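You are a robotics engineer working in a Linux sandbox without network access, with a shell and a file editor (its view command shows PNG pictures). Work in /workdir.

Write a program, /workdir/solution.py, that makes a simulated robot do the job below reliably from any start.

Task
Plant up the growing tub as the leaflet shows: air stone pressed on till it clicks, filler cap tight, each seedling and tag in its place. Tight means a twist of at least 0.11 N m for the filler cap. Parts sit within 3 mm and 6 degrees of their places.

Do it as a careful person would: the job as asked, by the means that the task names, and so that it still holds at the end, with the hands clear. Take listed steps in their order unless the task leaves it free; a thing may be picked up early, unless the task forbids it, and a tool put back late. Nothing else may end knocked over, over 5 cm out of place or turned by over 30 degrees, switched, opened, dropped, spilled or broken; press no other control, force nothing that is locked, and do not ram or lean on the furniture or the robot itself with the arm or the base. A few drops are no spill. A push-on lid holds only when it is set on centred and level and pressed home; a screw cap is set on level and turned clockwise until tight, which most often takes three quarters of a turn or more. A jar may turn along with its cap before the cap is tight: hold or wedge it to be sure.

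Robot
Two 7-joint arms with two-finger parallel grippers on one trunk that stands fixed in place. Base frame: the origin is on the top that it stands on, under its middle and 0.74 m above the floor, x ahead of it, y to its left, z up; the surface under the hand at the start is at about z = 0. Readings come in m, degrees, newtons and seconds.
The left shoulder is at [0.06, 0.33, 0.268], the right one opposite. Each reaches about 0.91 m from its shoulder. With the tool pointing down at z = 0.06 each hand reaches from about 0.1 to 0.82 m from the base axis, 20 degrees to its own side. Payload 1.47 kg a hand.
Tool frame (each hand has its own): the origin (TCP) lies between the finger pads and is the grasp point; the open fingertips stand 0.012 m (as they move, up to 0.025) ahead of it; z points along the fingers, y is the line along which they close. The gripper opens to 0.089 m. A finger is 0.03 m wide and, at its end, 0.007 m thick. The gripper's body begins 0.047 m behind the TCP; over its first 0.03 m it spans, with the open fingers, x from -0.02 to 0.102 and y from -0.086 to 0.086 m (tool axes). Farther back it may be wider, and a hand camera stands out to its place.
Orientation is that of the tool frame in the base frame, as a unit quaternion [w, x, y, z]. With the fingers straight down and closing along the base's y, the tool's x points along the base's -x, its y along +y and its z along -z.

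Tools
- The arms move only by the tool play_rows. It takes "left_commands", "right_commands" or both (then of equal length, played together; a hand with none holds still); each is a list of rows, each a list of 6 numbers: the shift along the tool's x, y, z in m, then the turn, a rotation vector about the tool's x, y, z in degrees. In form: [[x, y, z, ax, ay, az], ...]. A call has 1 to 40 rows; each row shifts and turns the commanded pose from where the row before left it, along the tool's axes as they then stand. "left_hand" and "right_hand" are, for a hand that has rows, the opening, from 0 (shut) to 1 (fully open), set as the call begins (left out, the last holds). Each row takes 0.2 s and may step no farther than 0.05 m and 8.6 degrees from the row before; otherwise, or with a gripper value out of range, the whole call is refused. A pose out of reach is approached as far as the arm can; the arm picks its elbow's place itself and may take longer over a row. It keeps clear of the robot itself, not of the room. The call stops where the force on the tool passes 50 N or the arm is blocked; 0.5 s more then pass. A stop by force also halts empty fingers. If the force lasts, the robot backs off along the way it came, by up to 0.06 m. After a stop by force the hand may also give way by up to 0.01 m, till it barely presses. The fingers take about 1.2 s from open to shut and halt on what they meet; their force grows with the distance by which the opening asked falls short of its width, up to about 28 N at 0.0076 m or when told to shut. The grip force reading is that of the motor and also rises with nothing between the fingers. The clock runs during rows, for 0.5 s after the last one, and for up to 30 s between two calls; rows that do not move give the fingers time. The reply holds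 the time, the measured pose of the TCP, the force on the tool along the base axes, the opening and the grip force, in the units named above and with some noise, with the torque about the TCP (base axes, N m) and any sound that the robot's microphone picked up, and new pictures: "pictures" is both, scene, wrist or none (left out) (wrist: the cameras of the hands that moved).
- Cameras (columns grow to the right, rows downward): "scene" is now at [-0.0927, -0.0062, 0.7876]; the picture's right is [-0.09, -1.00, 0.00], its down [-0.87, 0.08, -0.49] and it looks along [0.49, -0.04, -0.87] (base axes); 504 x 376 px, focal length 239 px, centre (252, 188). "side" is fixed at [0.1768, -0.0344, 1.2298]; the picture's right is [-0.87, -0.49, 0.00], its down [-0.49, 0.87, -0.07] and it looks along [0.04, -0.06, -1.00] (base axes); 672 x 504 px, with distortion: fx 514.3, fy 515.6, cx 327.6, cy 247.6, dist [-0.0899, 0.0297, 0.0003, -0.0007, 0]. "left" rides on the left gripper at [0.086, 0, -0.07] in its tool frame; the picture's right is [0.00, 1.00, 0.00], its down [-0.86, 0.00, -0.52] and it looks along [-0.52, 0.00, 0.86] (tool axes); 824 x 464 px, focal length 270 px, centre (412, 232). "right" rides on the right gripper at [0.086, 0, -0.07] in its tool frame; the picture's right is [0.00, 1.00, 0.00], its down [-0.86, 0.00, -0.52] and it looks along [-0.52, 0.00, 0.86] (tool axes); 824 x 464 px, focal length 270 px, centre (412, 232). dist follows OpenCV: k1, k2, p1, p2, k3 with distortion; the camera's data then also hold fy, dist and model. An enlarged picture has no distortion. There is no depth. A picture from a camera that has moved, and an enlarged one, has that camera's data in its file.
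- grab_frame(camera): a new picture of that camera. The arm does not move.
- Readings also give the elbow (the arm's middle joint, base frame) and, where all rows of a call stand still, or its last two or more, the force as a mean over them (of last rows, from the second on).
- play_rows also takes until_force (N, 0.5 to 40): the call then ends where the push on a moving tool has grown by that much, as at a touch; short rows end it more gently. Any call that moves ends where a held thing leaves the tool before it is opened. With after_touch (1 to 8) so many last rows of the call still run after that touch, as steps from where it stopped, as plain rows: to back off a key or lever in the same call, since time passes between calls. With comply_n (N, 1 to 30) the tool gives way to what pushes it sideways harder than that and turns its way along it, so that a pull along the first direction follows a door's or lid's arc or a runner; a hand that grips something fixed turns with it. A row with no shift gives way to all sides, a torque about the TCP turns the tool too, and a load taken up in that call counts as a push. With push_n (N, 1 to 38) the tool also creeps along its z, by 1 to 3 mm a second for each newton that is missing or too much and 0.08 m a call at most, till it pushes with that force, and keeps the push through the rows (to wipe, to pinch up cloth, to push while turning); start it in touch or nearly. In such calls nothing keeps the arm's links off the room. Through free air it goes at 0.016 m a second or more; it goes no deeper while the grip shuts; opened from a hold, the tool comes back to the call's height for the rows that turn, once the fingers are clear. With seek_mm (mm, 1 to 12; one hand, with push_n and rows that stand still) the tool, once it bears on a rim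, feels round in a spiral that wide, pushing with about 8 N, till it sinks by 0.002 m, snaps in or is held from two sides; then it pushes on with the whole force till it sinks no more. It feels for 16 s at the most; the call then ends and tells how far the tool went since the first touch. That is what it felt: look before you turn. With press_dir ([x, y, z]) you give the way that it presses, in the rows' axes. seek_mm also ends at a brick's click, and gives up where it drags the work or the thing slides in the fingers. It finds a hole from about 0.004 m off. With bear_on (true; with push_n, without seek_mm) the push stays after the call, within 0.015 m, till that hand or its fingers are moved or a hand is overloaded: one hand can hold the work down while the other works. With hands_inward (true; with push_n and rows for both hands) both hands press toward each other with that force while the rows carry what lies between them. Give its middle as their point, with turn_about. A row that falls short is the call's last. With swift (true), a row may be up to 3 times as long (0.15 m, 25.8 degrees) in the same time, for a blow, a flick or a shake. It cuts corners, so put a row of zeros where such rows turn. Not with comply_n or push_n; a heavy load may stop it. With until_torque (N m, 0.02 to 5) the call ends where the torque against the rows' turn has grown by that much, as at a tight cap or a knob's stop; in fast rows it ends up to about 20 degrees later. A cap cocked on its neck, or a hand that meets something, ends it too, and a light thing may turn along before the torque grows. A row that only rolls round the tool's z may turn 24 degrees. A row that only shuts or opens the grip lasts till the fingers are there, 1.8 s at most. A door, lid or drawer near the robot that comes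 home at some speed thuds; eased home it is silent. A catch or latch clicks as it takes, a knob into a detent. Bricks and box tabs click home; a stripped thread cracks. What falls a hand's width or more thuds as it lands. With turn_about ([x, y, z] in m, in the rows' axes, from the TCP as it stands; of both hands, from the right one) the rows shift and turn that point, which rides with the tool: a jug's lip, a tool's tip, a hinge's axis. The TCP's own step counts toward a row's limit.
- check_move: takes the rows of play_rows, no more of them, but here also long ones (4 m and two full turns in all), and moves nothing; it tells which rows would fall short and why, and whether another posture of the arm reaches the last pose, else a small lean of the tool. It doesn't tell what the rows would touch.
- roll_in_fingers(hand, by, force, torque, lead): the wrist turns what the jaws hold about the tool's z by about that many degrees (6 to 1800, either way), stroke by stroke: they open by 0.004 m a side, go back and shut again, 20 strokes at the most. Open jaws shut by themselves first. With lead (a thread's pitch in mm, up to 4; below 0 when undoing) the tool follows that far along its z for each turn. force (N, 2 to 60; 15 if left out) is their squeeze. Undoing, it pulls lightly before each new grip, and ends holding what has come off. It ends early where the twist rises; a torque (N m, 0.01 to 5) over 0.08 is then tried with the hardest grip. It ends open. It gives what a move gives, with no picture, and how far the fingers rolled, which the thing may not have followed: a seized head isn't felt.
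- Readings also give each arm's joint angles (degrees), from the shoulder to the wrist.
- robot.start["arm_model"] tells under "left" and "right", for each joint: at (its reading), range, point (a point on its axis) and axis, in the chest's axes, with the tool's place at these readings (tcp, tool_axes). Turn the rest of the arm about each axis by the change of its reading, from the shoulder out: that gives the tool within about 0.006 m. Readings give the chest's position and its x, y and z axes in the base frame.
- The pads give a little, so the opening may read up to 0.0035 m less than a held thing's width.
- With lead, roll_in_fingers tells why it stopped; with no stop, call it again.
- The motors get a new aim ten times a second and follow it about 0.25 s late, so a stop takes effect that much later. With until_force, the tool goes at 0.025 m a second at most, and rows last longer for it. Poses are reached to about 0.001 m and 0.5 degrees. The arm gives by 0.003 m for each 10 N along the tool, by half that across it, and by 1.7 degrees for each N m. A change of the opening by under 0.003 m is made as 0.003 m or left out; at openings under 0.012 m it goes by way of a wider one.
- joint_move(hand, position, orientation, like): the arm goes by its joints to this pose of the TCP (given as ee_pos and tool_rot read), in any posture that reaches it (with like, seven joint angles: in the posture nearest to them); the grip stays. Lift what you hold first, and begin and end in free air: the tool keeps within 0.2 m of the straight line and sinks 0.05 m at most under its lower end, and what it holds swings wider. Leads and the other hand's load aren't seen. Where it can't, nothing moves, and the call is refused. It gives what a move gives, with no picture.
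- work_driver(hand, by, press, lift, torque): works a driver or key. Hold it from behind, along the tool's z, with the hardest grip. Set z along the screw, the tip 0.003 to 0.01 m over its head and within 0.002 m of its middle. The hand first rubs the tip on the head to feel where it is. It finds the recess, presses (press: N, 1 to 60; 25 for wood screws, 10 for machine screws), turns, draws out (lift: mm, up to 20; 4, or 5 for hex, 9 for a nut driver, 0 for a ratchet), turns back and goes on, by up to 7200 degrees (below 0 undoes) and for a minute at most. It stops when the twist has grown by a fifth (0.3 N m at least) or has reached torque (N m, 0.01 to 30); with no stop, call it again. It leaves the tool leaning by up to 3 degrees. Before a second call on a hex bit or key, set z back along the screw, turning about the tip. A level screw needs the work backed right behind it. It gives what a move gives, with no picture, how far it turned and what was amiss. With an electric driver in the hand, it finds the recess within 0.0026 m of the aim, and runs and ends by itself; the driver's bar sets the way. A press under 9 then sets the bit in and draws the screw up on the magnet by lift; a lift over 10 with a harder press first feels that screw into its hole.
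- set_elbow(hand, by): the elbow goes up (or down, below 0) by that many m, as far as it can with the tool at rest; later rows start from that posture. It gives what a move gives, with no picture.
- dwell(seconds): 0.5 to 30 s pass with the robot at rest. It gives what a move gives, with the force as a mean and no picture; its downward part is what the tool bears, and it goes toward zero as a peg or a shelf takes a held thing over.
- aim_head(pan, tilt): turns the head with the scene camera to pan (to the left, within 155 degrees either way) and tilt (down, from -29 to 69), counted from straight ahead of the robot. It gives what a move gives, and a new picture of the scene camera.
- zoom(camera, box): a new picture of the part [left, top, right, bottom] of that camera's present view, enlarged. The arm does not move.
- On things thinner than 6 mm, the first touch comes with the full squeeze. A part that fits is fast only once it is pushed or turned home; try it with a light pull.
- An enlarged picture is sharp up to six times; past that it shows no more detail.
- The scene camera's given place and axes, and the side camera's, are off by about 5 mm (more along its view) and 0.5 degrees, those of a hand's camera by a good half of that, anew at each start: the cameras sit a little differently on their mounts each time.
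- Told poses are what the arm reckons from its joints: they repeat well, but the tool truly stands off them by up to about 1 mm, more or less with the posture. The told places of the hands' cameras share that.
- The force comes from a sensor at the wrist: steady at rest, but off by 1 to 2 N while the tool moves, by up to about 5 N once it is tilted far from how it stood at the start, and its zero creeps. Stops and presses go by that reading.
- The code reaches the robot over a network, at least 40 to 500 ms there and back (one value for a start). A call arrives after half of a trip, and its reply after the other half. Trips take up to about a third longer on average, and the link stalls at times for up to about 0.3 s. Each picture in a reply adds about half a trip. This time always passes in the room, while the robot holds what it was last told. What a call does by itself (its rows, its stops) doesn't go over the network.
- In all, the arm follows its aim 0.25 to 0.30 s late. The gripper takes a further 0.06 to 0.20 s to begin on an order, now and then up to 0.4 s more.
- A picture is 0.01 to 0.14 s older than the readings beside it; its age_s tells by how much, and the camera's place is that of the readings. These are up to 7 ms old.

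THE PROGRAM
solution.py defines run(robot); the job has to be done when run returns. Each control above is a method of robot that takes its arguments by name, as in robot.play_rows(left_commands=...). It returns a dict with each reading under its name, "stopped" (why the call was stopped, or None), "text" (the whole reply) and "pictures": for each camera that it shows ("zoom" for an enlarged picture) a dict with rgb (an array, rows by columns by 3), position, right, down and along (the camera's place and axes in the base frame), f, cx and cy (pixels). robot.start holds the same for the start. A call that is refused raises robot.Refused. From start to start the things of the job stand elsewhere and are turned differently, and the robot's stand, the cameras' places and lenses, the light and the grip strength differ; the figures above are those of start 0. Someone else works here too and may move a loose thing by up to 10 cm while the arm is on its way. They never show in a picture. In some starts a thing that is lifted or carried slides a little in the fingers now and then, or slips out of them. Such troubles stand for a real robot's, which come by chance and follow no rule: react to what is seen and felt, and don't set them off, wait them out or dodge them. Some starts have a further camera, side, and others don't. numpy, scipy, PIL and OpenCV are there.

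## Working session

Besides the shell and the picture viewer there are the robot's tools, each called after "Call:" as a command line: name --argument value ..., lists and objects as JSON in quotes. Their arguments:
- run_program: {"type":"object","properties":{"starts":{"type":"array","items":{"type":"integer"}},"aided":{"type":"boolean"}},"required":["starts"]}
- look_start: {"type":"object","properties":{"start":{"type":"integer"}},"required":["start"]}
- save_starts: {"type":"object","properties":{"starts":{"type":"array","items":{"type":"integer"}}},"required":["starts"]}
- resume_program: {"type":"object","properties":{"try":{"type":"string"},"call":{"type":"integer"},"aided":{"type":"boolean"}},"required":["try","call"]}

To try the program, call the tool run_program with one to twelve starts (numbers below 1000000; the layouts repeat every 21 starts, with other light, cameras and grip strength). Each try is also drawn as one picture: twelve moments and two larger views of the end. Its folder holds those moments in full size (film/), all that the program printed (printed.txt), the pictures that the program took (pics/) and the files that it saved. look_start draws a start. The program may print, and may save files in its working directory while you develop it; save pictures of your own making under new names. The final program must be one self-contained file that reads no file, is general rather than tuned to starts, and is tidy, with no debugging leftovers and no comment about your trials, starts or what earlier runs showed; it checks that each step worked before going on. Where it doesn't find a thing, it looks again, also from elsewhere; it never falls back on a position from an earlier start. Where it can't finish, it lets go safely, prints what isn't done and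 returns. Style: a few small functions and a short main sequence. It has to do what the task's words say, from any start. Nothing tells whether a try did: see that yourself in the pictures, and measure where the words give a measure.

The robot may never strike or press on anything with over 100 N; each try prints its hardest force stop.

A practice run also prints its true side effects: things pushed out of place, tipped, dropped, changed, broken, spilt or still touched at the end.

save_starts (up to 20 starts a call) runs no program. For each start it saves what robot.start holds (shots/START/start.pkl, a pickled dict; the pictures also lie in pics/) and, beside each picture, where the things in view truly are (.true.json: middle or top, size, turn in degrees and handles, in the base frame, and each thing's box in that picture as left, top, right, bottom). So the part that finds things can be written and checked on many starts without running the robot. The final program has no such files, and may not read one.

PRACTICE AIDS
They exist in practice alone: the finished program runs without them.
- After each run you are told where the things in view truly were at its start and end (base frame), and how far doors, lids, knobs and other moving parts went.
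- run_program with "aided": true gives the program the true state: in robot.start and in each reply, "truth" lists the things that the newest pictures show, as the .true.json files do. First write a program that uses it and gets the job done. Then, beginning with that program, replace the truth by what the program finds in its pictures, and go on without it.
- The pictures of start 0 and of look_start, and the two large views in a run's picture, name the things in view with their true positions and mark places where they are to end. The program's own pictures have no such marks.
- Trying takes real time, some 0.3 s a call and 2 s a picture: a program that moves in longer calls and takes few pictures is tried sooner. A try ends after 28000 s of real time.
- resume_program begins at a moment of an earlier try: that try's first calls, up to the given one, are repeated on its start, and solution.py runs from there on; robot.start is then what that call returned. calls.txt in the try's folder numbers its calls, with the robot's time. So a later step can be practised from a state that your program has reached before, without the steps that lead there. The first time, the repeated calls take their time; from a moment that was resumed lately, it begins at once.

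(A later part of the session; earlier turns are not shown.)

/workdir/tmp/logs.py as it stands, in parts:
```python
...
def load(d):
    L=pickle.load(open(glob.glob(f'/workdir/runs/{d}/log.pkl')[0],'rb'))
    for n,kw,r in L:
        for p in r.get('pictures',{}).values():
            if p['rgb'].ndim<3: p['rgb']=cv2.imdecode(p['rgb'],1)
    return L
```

Call:
run_program --starts '[130,131,132,133,134,135,136,137,138,139,141,150]' --aided false

```text
start 130: the program ran to its end; ended at 1079 s after 472 calls; force stops 0; side effects: none; picture: runs/047_start130/film.png
truly, at the start (base frame, m): growing tub middle [0.288, 0.142, 0.043], turned -96.0 degrees; tub lid middle [0.494, 0.447, 0.02], turned -19.0 degrees; net pot middle [0.549, -0.236, 0.018], turned -111.0 degrees; green basil seedling middle [0.332, -0.187, 0.039], turned -87.0 degrees; control tag middle [0.457, -0.273, 0.046], turned -94.0 degrees; net pot middle [0.183, -0.147, 0.018], turned 15.0 degrees; green basil seedling middle [0.618, -0.328, 0.039], turned 73.0 degrees; experiment tag middle [0.464, -0.178, 0.046], turned -94.0 degrees; net pot middle [0.063, -0.223, 0.018], turned -167.0 degrees; purple basil seedling middle [0.135, 0.023, 0.039], turned 82.0 degrees; control tag middle [0.46, -0.225, 0.046], turned -94.0 degrees; net pot middle [0.292, -0.387, 0.018], turned 107.0 degrees; purple basil seedling middle [0.332, -0.279, 0.039], turned -125.0 degrees; experiment tag middle [0.453, -0.321, 0.046], turned -94.0 degrees; air stone middle [0.438, 0.196, 0.015], turned -171.0 degrees; filler cap middle [0.279, 0.524, 0.009], turned -128.0 degrees
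truly, at the end (base frame, m): growing tub middle [0.289, 0.144, 0.043], turned -100.0 degrees; tub lid middle [0.282, 0.146, 0.095], turned -100.0 degrees; net pot middle [0.337, 0.203, 0.081], turned -122.0 degrees; green basil seedling middle [0.229, 0.088, 0.105], turned -88.0 degrees; control tag middle [0.261, 0.274, 0.123], turned 80.0 degrees; net pot middle [0.313, 0.072, 0.081], turned -41.0 degrees; green basil seedling middle [0.251, 0.219, 0.105], turned 34.0 degrees; experiment tag middle [0.302, 0.018, 0.123], turned -101.0 degrees; net pot middle [0.228, 0.089, 0.081], turned 168.0 degrees; purple basil seedling middle [0.312, 0.074, 0.105], turned -17.0 degrees; control tag middle [0.346, 0.259, 0.123], turned -100.0 degrees; net pot middle [0.252, 0.219, 0.081], turned 71.0 degrees; purple basil seedling middle [0.336, 0.203, 0.105], turned -64.0 degrees; experiment tag middle [0.219, 0.033, 0.123], turned -100.0 degrees; air stone middle [0.281, 0.145, 0.033], turned -172.0 degrees; filler cap middle [0.282, 0.146, 0.109], turned 149.0 degrees

start 131: the program ran to its end; ended at 1112 s after 470 calls; force stops 0; side effects: none; picture: runs/047_start131/film.png
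truly, at the start (base frame, m): growing tub middle [0.272, -0.127, 0.043], turned -1.0 degrees; tub lid middle [0.434, 0.297, 0.02], turned 99.0 degrees; net pot middle [0.189, -0.366, 0.018], turned 170.0 degrees; green basil seedling middle [0.325, -0.588, 0.039], turned 89.0 degrees; control tag middle [0.451, -0.49, 0.046], turned -90.0 degrees; net pot middle [0.291, -0.487, 0.018], turned 71.0 degrees; green basil seedling middle [0.45, -0.618, 0.039], turned 28.0 degrees; experiment tag middle [0.451, -0.394, 0.046], turned -90.0 degrees; net pot middle [0.136, -0.493, 0.018], turned -14.0 degrees; purple basil seedling middle [0.386, -0.587, 0.039], turned -102.0 degrees; control tag middle [0.451, -0.442, 0.046], turned -90.0 degrees; net pot middle [0.252, -0.586, 0.018], turned 152.0 degrees; purple basil seedling middle [0.299, -0.357, 0.039], turned 86.0 degrees; experiment tag middle [0.451, -0.538, 0.046], turned -90.0 degrees; air stone middle [0.315, 0.087, 0.015], turned 0.0 degrees; filler cap middle [0.179, 0.084, 0.009], turned 102.0 degrees
truly, at the end (base frame, m): growing tub middle [0.272, -0.124, 0.043], turned -12.0 degrees; tub lid middle [0.271, -0.131, 0.095], turned -11.0 degrees; net pot middle [0.344, -0.101, 0.081], turned 94.0 degrees; green basil seedling middle [0.328, -0.186, 0.105], turned -82.0 degrees; control tag middle [0.143, -0.152, 0.123], turned -11.0 degrees; net pot middle [0.328, -0.186, 0.081], turned 160.0 degrees; green basil seedling middle [0.198, -0.16, 0.105], turned 106.0 degrees; experiment tag middle [0.4, -0.115, 0.123], turned -11.0 degrees; net pot middle [0.216, -0.076, 0.081], turned 117.0 degrees; purple basil seedling middle [0.215, -0.076, 0.105], turned 19.0 degrees; control tag middle [0.161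, -0.065, 0.123], turned -11.0 degrees; net pot middle [0.198, -0.16, 0.081], turned 168.0 degrees; purple basil seedling middle [0.345, -0.102, 0.105], turned 135.0 degrees; experiment tag middle [0.383, -0.197, 0.123], turned -11.0 degrees; air stone middle [0.271, -0.132, 0.033], turned -24.0 degrees; filler cap middle [0.271, -0.131, 0.109], turned 103.0 degrees

start 132: the program ran to its end; ended at 1351 s after 582 calls; force stops 0; side effects: none; picture: runs/047_start132/film.png
truly, at the start (base frame, m): growing tub middle [0.357, 0.061, 0.043], turned 92.0 degrees; tub lid middle [0.396, 0.435, 0.02], turned 170.0 degrees; net pot middle [0.539, -0.252, 0.018], turned -154.0 degrees; green basil seedling middle [0.144, -0.048, 0.039], turned 175.0 degrees; control tag middle [0.455, -0.274, 0.046], turned -90.0 degrees; net pot middle [0.181, -0.164, 0.018], turned 91.0 degrees; green basil seedling middle [0.285, -0.211, 0.039], turned 65.0 degrees; experiment tag middle [0.455, -0.178, 0.046], turned -90.0 degrees; net pot middle [0.338, -0.304, 0.018], turned 46.0 degrees; purple basil seedling middle [0.238, -0.276, 0.039], turned -18.0 degrees; control tag middle [0.455, -0.226, 0.046], turned -90.0 degrees; net pot middle [0.052, -0.198, 0.018], turned -6.0 degrees; purple basil seedling middle [0.237, -0.347, 0.039], turned -67.0 degrees; experiment tag middle [0.455, -0.322, 0.046], turned -90.0 degrees; air stone middle [0.132, 0.407, 0.015], turned -145.0 degrees; filler cap middle [0.156, 0.215, 0.009], turned 18.0 degrees
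truly, at the end (base frame, m): growing tub middle [0.357, 0.065, 0.043], turned 79.0 degrees; tub lid middle [0.365, 0.064, 0.095], turned 79.0 degrees; net pot middle [0.421, 0.121, 0.081], turned -150.0 degrees; green basil seedling middle [0.421, 0.12, 0.105], turned -138.0 degrees; control tag middle [0.386, -0.064, 0.123], turned -101.0 degrees; net pot middle [0.336, 0.136, 0.081], turned 23.0 degrees; green basil seedling middle [0.396, -0.009, 0.105], turned 89.0 degrees; experiment tag middle [0.348, 0.191, 0.123], turned -101.0 degrees; net pot middle [0.311, 0.008, 0.081], turned 55.0 degrees; purple basil seedling middle [0.335, 0.137, 0.105], turned -178.0 degrees; control tag middle [0.3, -0.047, 0.123], turned -101.0 degrees; net pot middle [0.396, -0.008, 0.081], turned -52.0 degrees; purple basil seedling middle [0.311, 0.007, 0.105], turned -19.0 degrees; experiment tag middle [0.429, 0.176, 0.123], turned -101.0 degrees; filler cap middle [0.365, 0.064, 0.109], turned 17.0 degrees; vacuum gauge middle [0.28, 0.685, 0.029], turned -90.0 degrees
Setback: the lid is not where it was.

start 133: the program ran to its end; ended at 950 s after 443 calls; force stops 0; side effects: none; picture: runs/047_start133/film.png
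truly, at the start (base frame, m): growing tub middle [0.242, -0.285, 0.043], turned 86.0 degrees; tub lid middle [0.398, 0.072, 0.02], turned -8.0 degrees; net pot middle [0.159, -0.802, 0.018], turned 123.0 degrees; green basil seedling middle [0.358, -0.721, 0.039], turned 12.0 degrees; control tag middle [0.455, -0.674, 0.046], turned -90.0 degrees; net pot middle [0.139, -0.549, 0.018], turned -163.0 degrees; green basil seedling middle [0.181, -0.707, 0.039], turned 168.0 degrees; experiment tag middle [0.455, -0.578, 0.046], turned -90.0 degrees; net pot middle [0.302, -0.559, 0.018], turned -122.0 degrees; purple basil seedling middle [0.278, -0.66, 0.039], turned -149.0 degrees; control tag middle [0.455, -0.626, 0.046], turned -90.0 degrees; net pot middle [0.589, -0.754, 0.018], turned -62.0 degrees; purple basil seedling middle [0.443, -0.478, 0.039], turned 112.0 degrees; experiment tag middle [0.455, -0.722, 0.046], turned -90.0 degrees; air stone middle [0.068, -0.141, 0.015], turned 144.0 degrees; filler cap middle [0.132, -0.064, 0.009], turned 114.0 degrees
truly, at the end (base frame, m): growing tub middle [0.242, -0.284, 0.043], turned 82.0 degrees; tub lid middle [0.25, -0.286, 0.095], turned 82.0 degrees; net pot middle [0.199, -0.345, 0.081], turned 65.0 degrees; green basil seedling middle [0.284, -0.358, 0.105], turned 65.0 degrees; control tag middle [0.278, -0.414, 0.123], turned -98.0 degrees; net pot middle [0.217, -0.215, 0.081], turned -39.0 degrees; green basil seedling middle [0.301, -0.226, 0.105], turned -93.0 degrees; experiment tag middle [0.224, -0.159, 0.123], turned 82.0 degrees; net pot middle [0.302, -0.227, 0.081], turned -59.0 degrees; purple basil seedling middle [0.199, -0.347, 0.105], turned -83.0 degrees; control tag middle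 [0.192, -0.402, 0.123], turned 82.0 degrees; net pot middle [0.284, -0.358, 0.081], turned -27.0 degrees; purple basil seedling middle [0.216, -0.214, 0.105], turned 44.0 degrees; experiment tag middle [0.308, -0.172, 0.123], turned 82.0 degrees; air stone middle [0.25, -0.285, 0.033], turned 143.0 degrees; filler cap middle [0.25, -0.286, 0.109], turned 128.0 degrees

start 134: the program ran to its end; ended at 1079 s after 525 calls; force stops 0; side effects: none; picture: runs/047_start134/film.png
truly, at the start (base frame, m): growing tub middle [0.228, -0.089, 0.043], turned 69.0 degrees; tub lid middle [0.383, 0.263, 0.02], turned -89.0 degrees; net pot middle [0.421, -0.075, 0.018], turned -92.0 degrees; green basil seedling middle [0.456, -0.334, 0.039], turned -49.0 degrees; control tag middle [0.469, -0.497, 0.046], turned -104.0 degrees; net pot middle [0.306, -0.579, 0.018], turned 159.0 degrees; green basil seedling middle [0.189, -0.319, 0.039], turned -58.0 degrees; experiment tag middle [0.492, -0.404, 0.046], turned -104.0 degrees; net pot middle [0.167, -0.428, 0.018], turned -122.0 degrees; purple basil seedling middle [0.383, -0.584, 0.039], turned 10.0 degrees; control tag middle [0.481, -0.45, 0.046], turned -104.0 degrees; net pot middle [0.278, -0.476, 0.018], turned 152.0 degrees; purple basil seedling middle [0.273, -0.312, 0.039], turned -23.0 degrees; experiment tag middle [0.458, -0.544, 0.046], turned -104.0 degrees; air stone middle [0.156, 0.175, 0.015], turned 108.0 degrees; filler cap middle [0.204, 0.272, 0.009], turned 144.0 degrees
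truly, at the end (base frame, m): growing tub middle [0.228, -0.087, 0.043], turned 55.0 degrees; tub lid middle [0.235, -0.091, 0.095], turned -125.0 degrees; net pot middle [0.238, -0.012, 0.081], turned -103.0 degrees; green basil seedling middle [0.231, -0.169, 0.105], turned 6.0 degrees; control tag middle [0.2, -0.215, 0.123], turned 55.0 degrees; net pot middle [0.232, -0.169, 0.081], turned -156.0 degrees; green basil seedling middle [0.308, -0.062, 0.105], turned -21.0 degrees; experiment tag middle [0.271, 0.034, 0.123], turned -125.0 degrees; net pot middle [0.309, -0.062, 0.081], turned -37.0 degrees; purple basil seedling middle [0.162, -0.119, 0.105], turned 112.0 degrees; control tag middle [0.129, -0.165, 0.123], turned 55.0 degrees; net pot middle [0.162, -0.119, 0.081], turned -59.0 degrees; purple basil seedling middle [0.237, -0.012, 0.105], turned -106.0 degrees; experiment tag middle [0.342, -0.017, 0.123], turned 55.0 degrees; air stone middle [0.235, -0.092, 0.033], turned 48.0 degrees; filler cap middle [0.235, -0.091, 0.109], turned -174.0 degrees

start 135: the program ran to its end; ended at 2448 s after 1028 calls; force stops 0; side effects: none; picture: runs/047_start135/film.png
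truly, at the start (base frame, m): growing tub middle [0.28, -0.109, 0.043], turned -137.0 degrees; tub lid middle [0.424, 0.225, 0.02], turned -170.0 degrees; net pot middle [0.053, -0.449, 0.018], turned 118.0 degrees; green basil seedling middle [0.617, -0.51, 0.039], turned 152.0 degrees; control tag middle [0.447, -0.575, 0.046], turned -93.0 degrees; net pot middle [0.206, -0.391, 0.018], turned 158.0 degrees; green basil seedling middle [0.364, -0.7, 0.039], turned 107.0 degrees; experiment tag middle [0.453, -0.479, 0.046], turned -93.0 degrees; net pot middle [0.081, -0.561, 0.018], turned 22.0 degrees; purple basil seedling middle [0.354, -0.36, 0.039], turned -154.0 degrees; control tag middle [0.45, -0.527, 0.046], turned -93.0 degrees; net pot middle [0.192, -0.599, 0.018], turned -170.0 degrees; purple basil seedling middle [0.331, -0.579, 0.039], turned 42.0 degrees; experiment tag middle [0.444, -0.623, 0.046], turned -93.0 degrees; air stone middle [0.172, 0.235, 0.015], turned 94.0 degrees; filler cap middle [0.216, 0.132, 0.009], turned 118.0 degrees
truly, at the end (base frame, m): growing tub middle [0.279, -0.108, 0.043], turned -139.0 degrees; tub lid middle [0.273, -0.102, 0.095], turned -139.0 degrees; net pot middle [0.194, -0.113, 0.081], turned -48.0 degrees; green basil seedling middle [0.294, -0.026, 0.105], turned -81.0 degrees; control tag middle [0.334, 0.012, 0.123], turned 41.0 degrees; net pot middle [0.251, -0.177, 0.081], turned 180.0 degrees; green basil seedling middle [0.194, -0.113, 0.105], turned -140.0 degrees; experiment tag middle [0.21, -0.214, 0.123], turned 42.0 degrees; net pot middle [0.294, -0.025, 0.081], turned -150.0 degrees; purple basil seedling middle [0.251, -0.178, 0.105], turned -117.0 degrees; control tag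 middle [0.393, -0.056, 0.123], turned 41.0 degrees; net pot middle [0.351, -0.091, 0.081], turned -127.0 degrees; purple basil seedling middle [0.351, -0.091, 0.105], turned 126.0 degrees; experiment tag middle [0.154, -0.152, 0.123], turned 41.0 degrees; air stone middle [0.274, -0.102, 0.033], turned 50.0 degrees; filler cap middle [0.273, -0.102, 0.109], turned 108.0 degrees
Setback: something slipped out of the right hand.
Setback: the net pot is not where it was.
Setback: something slipped out of the right hand.
Setback: something slipped out of the right hand.
Setback: something slipped out of the right hand.

start 136: the program ran to its end; ended at 1780 s after 879 calls; force stops 0; side effects: none; picture: runs/047_start136/film.png
truly, at the start (base frame, m): growing tub middle [0.263, 0.034, 0.043], turned 171.0 degrees; tub lid middle [0.492, 0.4, 0.02], turned 21.0 degrees; net pot middle [0.255, -0.222, 0.018], turned 100.0 degrees; green basil seedling middle [0.56, -0.31, 0.039], turned -118.0 degrees; control tag middle [0.456, -0.386, 0.046], turned -88.0 degrees; net pot middle [0.033, -0.118, 0.018], turned 148.0 degrees; green basil seedling middle [0.295, -0.14, 0.039], turned 164.0 degrees; experiment tag middle [0.453, -0.29, 0.046], turned -88.0 degrees; net pot middle [0.361, -0.337, 0.018], turned -91.0 degrees; purple basil seedling middle [0.385, -0.255, 0.039], turned -130.0 degrees; control tag middle [0.454, -0.338, 0.046], turned -88.0 degrees; net pot middle [0.206, -0.387, 0.018], turned -24.0 degrees; purple basil seedling middle [0.295, -0.378, 0.039], turned -125.0 degrees; experiment tag middle [0.457, -0.434, 0.046], turned -88.0 degrees; air stone middle [0.251, 0.287, 0.015], turned 109.0 degrees; filler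 cap middle [0.126, 0.23, 0.009], turned 33.0 degrees
truly, at the end (base frame, m): growing tub middle [0.264, 0.035, 0.043], turned 171.0 degrees; tub lid middle [0.265, 0.042, 0.095], turned -8.0 degrees; net pot middle [0.255, -0.222, 0.018], turned 100.0 degrees; green basil seedling middle [0.56, -0.31, 0.039], turned -118.0 degrees; control tag middle [0.456, -0.386, 0.046], turned -88.0 degrees; net pot middle [0.033, -0.118, 0.018], turned 148.0 degrees; green basil seedling middle [0.295, -0.14, 0.039], turned 164.0 degrees; experiment tag middle [0.453, -0.29, 0.046], turned -88.0 degrees; net pot middle [0.361, -0.337, 0.018], turned -91.0 degrees; purple basil seedling middle [0.385, -0.255, 0.039], turned -130.0 degrees; control tag middle [0.454, -0.338, 0.046], turned -88.0 degrees; net pot middle [0.206, -0.387, 0.018], turned -24.0 degrees; purple basil seedling middle [0.295, -0.378, 0.039], turned -125.0 degrees; experiment tag middle [0.457, -0.434, 0.046], turned -88.0 degrees; air stone middle [0.265, 0.043, 0.033], turned 77.0 degrees; filler cap middle [0.126, 0.23, 0.009], turned 33.0 degrees
Setback: something is in the way of the left hand.
Setback: a filler cap is not in sight.
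Setback: a filler cap is not in sight.
Setback: a filler cap is not in sight.
Setback: a filler cap is not in sight.
Setback: a filler cap is not in sight.
Setback: a filler cap is not in sight.
Setback: a filler cap is not in sight.
Stopped: the filler cap could not be put in its place. Not done: filler cap, net pot, net pot, net pot, net pot, purple seedling, green seedling, purple seedling, green seedling, orange tag, orange tag, white tag, white tag.

start 137: the program ran to its end; ended at 893 s after 439 calls; force stops 0; side effects: none; picture: runs/047_start137/film.png
truly, at the start (base frame, m): growing tub middle [0.289, -0.289, 0.043], turned -88.0 degrees; tub lid middle [0.43, 0.082, 0.02], turned -153.0 degrees; net pot middle [0.263, -0.561, 0.018], turned 103.0 degrees; green basil seedling middle [0.309, -0.49, 0.039], turned -52.0 degrees; control tag middle [0.428, -0.674, 0.046], turned -96.0 degrees; net pot middle [0.523, -0.646, 0.018], turned 141.0 degrees; green basil seedling middle [0.293, -0.762, 0.039], turned 82.0 degrees; experiment tag middle [0.438, -0.578, 0.046], turned -96.0 degrees; net pot middle [0.095, -0.534, 0.018], turned -78.0 degrees; purple basil seedling middle [0.347, -0.583, 0.039], turned -118.0 degrees; control tag middle [0.433, -0.626, 0.046], turned -96.0 degrees; net pot middle [0.529, -0.735, 0.018], turned 17.0 degrees; purple basil seedling middle [0.449, -0.22, 0.039], turned 136.0 degrees; experiment tag middle [0.424, -0.721, 0.046], turned -96.0 degrees; air stone middle [0.171, -0.081, 0.015], turned -177.0 degrees; filler cap middle [0.169, 0.007, 0.009], turned -34.0 degrees
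truly, at the end (base frame, m): growing tub middle [0.288, -0.289, 0.043], turned -95.0 degrees; tub lid middle [0.281, -0.287, 0.095], turned 85.0 degrees; net pot middle [0.318, -0.357, 0.081], turned 170.0 degrees; green basil seedling middle [0.233, -0.349, 0.105], turned 164.0 degrees; control tag middle [0.25, -0.161, 0.123], turned 85.0 degrees; net pot middle [0.33, -0.224, 0.081], turned -154.0 degrees; green basil seedling middle [0.245, -0.217, 0.105], turned 164.0 degrees; experiment tag middle [0.312, -0.412, 0.123], turned -96.0 degrees; net pot middle [0.232, -0.349, 0.081], turned -9.0 degrees; purple basil seedling middle [0.33, -0.225, 0.105], turned -50.0 degrees; control tag middle [0.335, -0.17, 0.123], turned 85.0 degrees; net pot middle [0.245, -0.217, 0.081], turned 83.0 degrees; purple basil seedling middle [0.318, -0.357, 0.105], turned 91.0 degrees; experiment tag middle [0.227, -0.405, 0.123], turned -95.0 degrees; air stone middle [0.28, -0.288, 0.033], turned -57.0 degrees; filler cap middle [0.281, -0.287, 0.109], turned -85.0 degrees

start 138: the program ran to its end; ended at 1171 s after 507 calls; force stops 0; side effects: none; picture: runs/047_start138/film.png
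truly, at the start (base frame, m): growing tub middle [0.278, -0.286, 0.043], turned 85.0 degrees; tub lid middle [0.479, 0.06, 0.02], turned 155.0 degrees; net pot middle [0.422, -0.49, 0.018], turned 28.0 degrees; green basil seedling middle [0.461, -0.41, 0.039], turned 61.0 degrees; control tag middle [0.416, -0.68, 0.046], turned -82.0 degrees; net pot middle [0.274, -0.508, 0.018], turned -11.0 degrees; green basil seedling middle [0.161, -0.675, 0.039], turned -160.0 degrees; experiment tag middle [0.403, -0.585, 0.046], turned -82.0 degrees; net pot middle [0.15, -0.493, 0.018], turned 95.0 degrees; purple basil seedling middle [0.325, -0.691, 0.039], turned 145.0 degrees; control tag middle [0.41, -0.633, 0.046], turned -82.0 degrees; net pot middle [0.544, -0.706, 0.018], turned 38.0 degrees; purple basil seedling middle [0.437, -0.241, 0.039], turned -172.0 degrees; experiment tag middle [0.423, -0.728, 0.046], turned -82.0 degrees; air stone middle [0.201, -0.089, 0.015], turned 20.0 degrees; filler cap middle [0.103, 0.017, 0.009], turned -92.0 degrees
truly, at the end (base frame, m): growing tub middle [0.278, -0.282, 0.043], turned 72.0 degrees; tub lid middle [0.286, -0.284, 0.095], turned 72.0 degrees; net pot middle [0.348, -0.234, 0.081], turned 92.0 degrees; green basil seedling middle [0.347, -0.234, 0.105], turned -133.0 degrees; control tag middle [0.289, -0.414, 0.123], turned -108.0 degrees; net pot middle [0.265, -0.207, 0.081], turned 79.0 degrees; green basil seedling middle [0.305, -0.359, 0.105], turned -87.0 degrees; experiment tag middle [0.285, -0.156, 0.123], turned 72.0 degrees; net pot middle [0.225, -0.333, 0.081], turned 151.0 degrees; purple basil seedling middle [0.225, -0.333, 0.105], turned -158.0 degrees; net pot middle [0.306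, -0.36, 0.081], turned 50.0 degrees; purple basil seedling middle [0.266, -0.208, 0.105], turned -113.0 degrees; experiment tag middle [0.364, -0.182, 0.123], turned 72.0 degrees; air stone middle [0.286, -0.285, 0.033], turned -67.0 degrees; filler cap middle [0.286, -0.284, 0.109], turned -107.0 degrees; yellow cartridge middle [0.365, 0.48, 0.043], turned -90.0 degrees
Setback: the lid is not where it was.

start 139: the program ran to its end; ended at 5013 s after 2154 calls; force stops 0; side effects: hy tag holder tipped; picture: runs/047_start139/film.png
truly, at the start (base frame, m): growing tub middle [0.308, -0.01, 0.043], turned -90.0 degrees; tub lid middle [0.345, 0.363, 0.02], turned -4.0 degrees; net pot middle [0.148, -0.109, 0.018], turned 145.0 degrees; green basil seedling middle [0.375, -0.295, 0.039], turned -10.0 degrees; control tag middle [0.528, -0.386, 0.046], turned -91.0 degrees; net pot middle [0.182, -0.248, 0.018], turned -167.0 degrees; green basil seedling middle [0.179, -0.468, 0.039], turned 80.0 degrees; experiment tag middle [0.53, -0.29, 0.046], turned -91.0 degrees; net pot middle [0.375, -0.475, 0.018], turned -72.0 degrees; purple basil seedling middle [0.25, -0.422, 0.039], turned -159.0 degrees; control tag middle [0.529, -0.338, 0.046], turned -91.0 degrees; net pot middle [0.282, -0.232, 0.018], turned -94.0 degrees; purple basil seedling middle [0.3, -0.329, 0.039], turned -133.0 degrees; experiment tag middle [0.527, -0.434, 0.046], turned -91.0 degrees; air stone middle [0.229, 0.219, 0.015], turned 76.0 degrees; filler cap middle [0.344, 0.218, 0.009], turned 23.0 degrees
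truly, at the end (base frame, m): growing tub middle [0.308, -0.009, 0.043], turned -92.0 degrees; tub lid middle [0.301, -0.007, 0.095], turned -92.0 degrees; net pot middle [0.256, -0.071, 0.081], turned 17.0 degrees; green basil seedling middle [0.255, -0.073, 0.105], turned -77.0 degrees; control tag middle [0.29, -0.202, 0.001], turned -15.0 degrees; net pot middle [0.346, 0.058, 0.081], turned -65.0 degrees; green basil seedling middle [0.261, 0.062, 0.105], turned -179.0 degrees; experiment tag middle [0.339, -0.131, 0.123], turned 88.0 degrees; net pot middle [0.261, 0.06, 0.081], turned -18.0 degrees; purple basil seedling middle [0.346, 0.056, 0.105], turned 47.0 degrees; control tag middle [0.251, -0.244, 0.079], turned 117.0 degrees; net pot middle [0.342, -0.075, 0.081], turned -88.0 degrees; purple basil seedling middle [0.342, -0.074, 0.105], turned -116.0 degrees; experiment tag middle [0.254, -0.127, 0.123], turned -92.0 degrees; air stone middle [0.3, -0.008, 0.033], turned -107.0 degrees; filler cap middle [0.301, -0.007, 0.109], turned -6.0 degrees
Setback: the air stone is not where it was.
Setback: something slipped out of the left hand.
Setback: something slipped out of the right hand.
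Setback: something slipped out of the left hand.
Setback: the right arm finds no way there.
Setback: there is no free way for the right arm.
Setback: the green seedling is not in the fingers.
Setback: something slipped out of the right hand.
Setback: the orange tag does not go into its place.
Setback: the orange tag does not go into its place.
Setback: the tag holder is not where it was.
Setback: no hand can take the white tag to its place.
Setback: a white tag is not in sight.
Setback: the tag holder is not where it was.
Setback: a white tag is not in sight.
Stopped: the white tag could not be put in its place. Not done: white tag, white tag.

start 141: the program ran to its end; ended at 1218 s after 572 calls; force stops 0; side effects: none; picture: runs/047_start141/film.png
truly, at the start (base frame, m): growing tub middle [0.288, -0.039, 0.043], turned -70.0 degrees; tub lid middle [0.401, 0.395, 0.02], turned 175.0 degrees; net pot middle [0.221, -0.425, 0.018], turned -104.0 degrees; green basil seedling middle [0.034, -0.191, 0.039], turned 109.0 degrees; control tag middle [0.473, -0.362, 0.046], turned -79.0 degrees; net pot middle [0.313, -0.347, 0.018], turned 4.0 degrees; green basil seedling middle [0.245, -0.336, 0.039], turned -37.0 degrees; experiment tag middle [0.455, -0.268, 0.046], turned -79.0 degrees; net pot middle [0.089, -0.488, 0.018], turned -76.0 degrees; purple basil seedling middle [0.582, -0.352, 0.039], turned -136.0 degrees; control tag middle [0.464, -0.315, 0.046], turned -79.0 degrees; net pot middle [0.347, -0.475, 0.018], turned 8.0 degrees; purple basil seedling middle [0.306, -0.264, 0.039], turned -29.0 degrees; experiment tag middle [0.482, -0.409, 0.046], turned -79.0 degrees; air stone middle [0.204, 0.234, 0.015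], turned 77.0 degrees; filler cap middle [0.358, 0.229, 0.009], turned -87.0 degrees
truly, at the end (base frame, m): growing tub middle [0.289, -0.04, 0.043], turned -71.0 degrees; tub lid middle [0.282, -0.042, 0.095], turned 109.0 degrees; net pot middle [0.263, -0.118, 0.081], turned -21.0 degrees; green basil seedling middle [0.22, 0.006, 0.105], turned -151.0 degrees; control tag middle [0.202, 0.06, 0.123], turned -71.0 degrees; net pot middle [0.343, -0.09, 0.081], turned 62.0 degrees; green basil seedling middle [0.263, -0.118, 0.105], turned 9.0 degrees; experiment tag middle [0.362, -0.143, 0.123], turned 109.0 degrees; net pot middle [0.22, 0.007, 0.081], turned 136.0 degrees; purple basil seedling middle [0.301, 0.035, 0.105], turned -72.0 degrees; control tag middle [0.283, 0.088, 0.123], turned 108.0 degrees; net pot middle [0.302, 0.035, 0.081], turned 82.0 degrees; purple basil seedling middle [0.344, -0.09, 0.105], turned -25.0 degrees; experiment tag middle [0.282, -0.171, 0.123], turned 109.0 degrees; air stone middle [0.281, -0.042, 0.033], turned 55.0 degrees; filler cap middle [0.282, -0.042, 0.109], turned -105.0 degrees
Setback: there is no free way for the right arm.
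Setback: something is in the way of the right hand.

start 150: the program ran to its end; ended at 1079 s after 520 calls; force stops 0; side effects: none; picture: runs/047_start150/film.png
truly, at the start (base frame, m): growing tub middle [0.312, -0.239, 0.043], turned 176.0 degrees; tub lid middle [0.391, 0.065, 0.02], turned -93.0 degrees; net pot middle [0.523, -0.737, 0.018], turned 129.0 degrees; green basil seedling middle [0.192, -0.682, 0.039], turned -75.0 degrees; control tag middle [0.413, -0.672, 0.046], turned -61.0 degrees; net pot middle [0.032, -0.566, 0.018], turned -82.0 degrees; green basil seedling middle [0.288, -0.605, 0.039], turned -164.0 degrees; experiment tag middle [0.366, -0.588, 0.046], turned -61.0 degrees; net pot middle [0.369, -0.445, 0.018], turned 76.0 degrees; purple basil seedling middle [0.568, -0.572, 0.039], turned -143.0 degrees; control tag middle [0.389, -0.63, 0.046], turned -61.0 degrees; net pot middle [0.062, -0.779, 0.018], turned -116.0 degrees; purple basil seedling middle [0.262, -0.388, 0.039], turned -135.0 degrees; experiment tag middle [0.436, -0.714, 0.046], turned -61.0 degrees; air stone middle [0.229, -0.004, 0.015], turned 135.0 degrees; filler cap middle [0.049, -0.149, 0.009], turned -123.0 degrees
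truly, at the end (base frame, m): growing tub middle [0.31, -0.238, 0.043], turned 166.0 degrees; tub lid middle [0.313, -0.23, 0.095], turned 166.0 degrees; net pot middle [0.367, -0.288, 0.081], turned -141.0 degrees; green basil seedling middle [0.387, -0.203, 0.105], turned 14.0 degrees; control tag middle [0.441, -0.218, 0.123], turned -14.0 degrees; net pot middle [0.26, -0.172, 0.081], turned 55.0 degrees; green basil seedling middle [0.261, -0.172, 0.105], turned -89.0 degrees; experiment tag middle [0.183, -0.244, 0.123], turned 166.0 degrees; net pot middle [0.239, -0.254, 0.081], turned -15.0 degrees; purple basil seedling middle [0.367, -0.287, 0.105], turned -41.0 degrees; control tag middle [0.421, -0.304, 0.123], turned -14.0 degrees; net pot middle [0.388, -0.203, 0.081], turned 19.0 degrees; purple basil seedling middle [0.239, -0.255, 0.105], turned -119.0 degrees; experiment tag middle [0.205, -0.16, 0.123], turned -14.0 degrees; air stone middle [0.312, -0.23, 0.033], turned 118.0 degrees; filler cap middle [0.313, -0.23, 0.109], turned -155.0 degrees
Setback: the net pot is not where it was.
```

```bash
cd /workdir; md5sum solution.py runs/047_start130/solution.py; python3 - <<'E'
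import os,json,numpy as np
from PIL import Image
def pics(r):
    d=f'runs/047_start{r}/pics/'; return [d+f for f in sorted(os.listdir(d),key=lambda f:int(f.split('_')[0])) if f.endswith('.png') and ('left' in f or 'right' in f)]
near=[f for f in pics(132)[24:60] if np.hypot(*(np.array(json.load(open(f[:-3]+'json'))['position'][:2])-[.365,.064]))<.15]
ims=[Image.open(f).convert('RGB') for f in near[2:6]+[pics(138)[-1],pics(138)[-2]]]
S=Image.new('RGB',(1648,1392))
for i,im in enumerate(ims): S.paste(im,(i%2*824,i//2*464))
S.save('tmp/m.png')
E
```

```text
afd7bd9624e81c5a5c219f13674b2881  solution.py
afd7bd9624e81c5a5c219f13674b2881  runs/047_start130/solution.py
```

View /workdir/tmp/m.png

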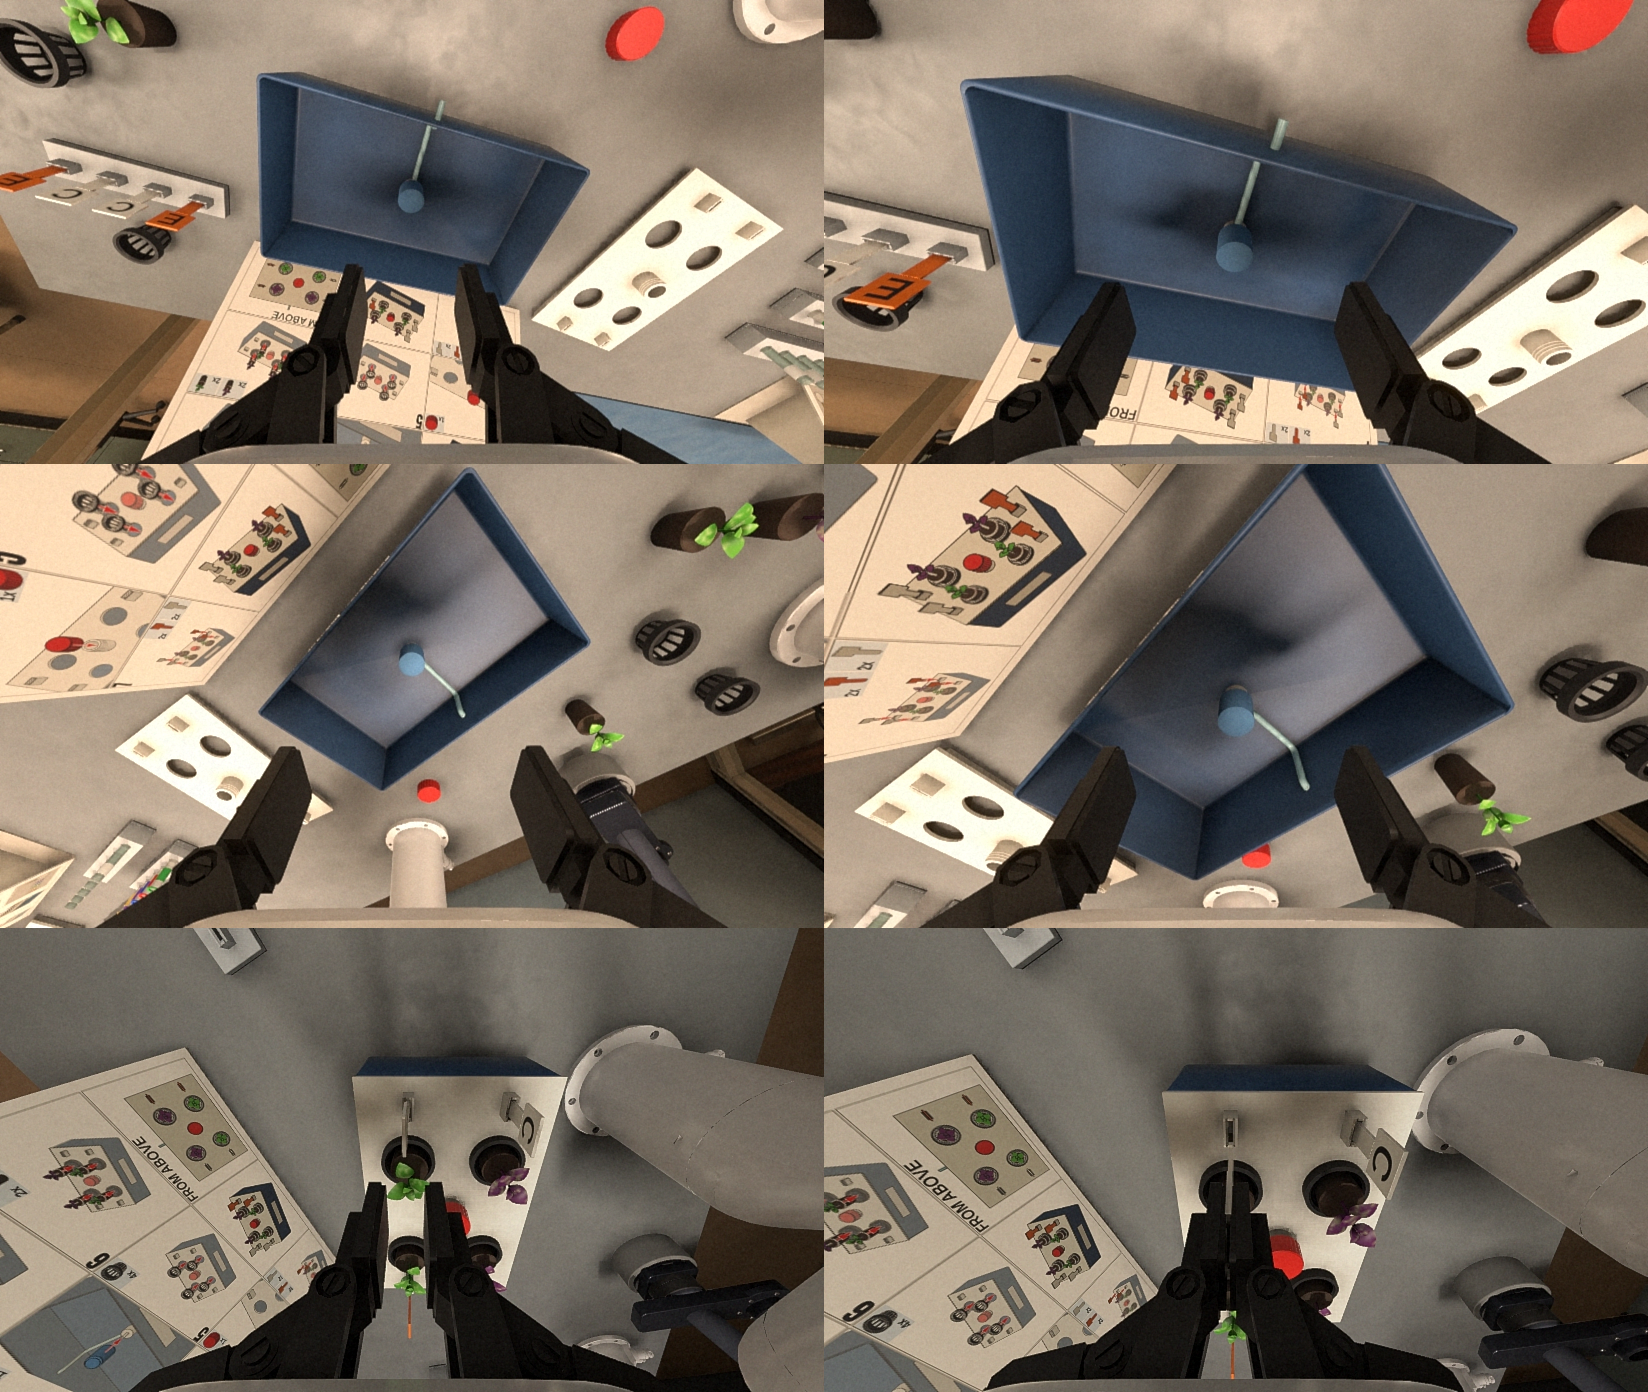

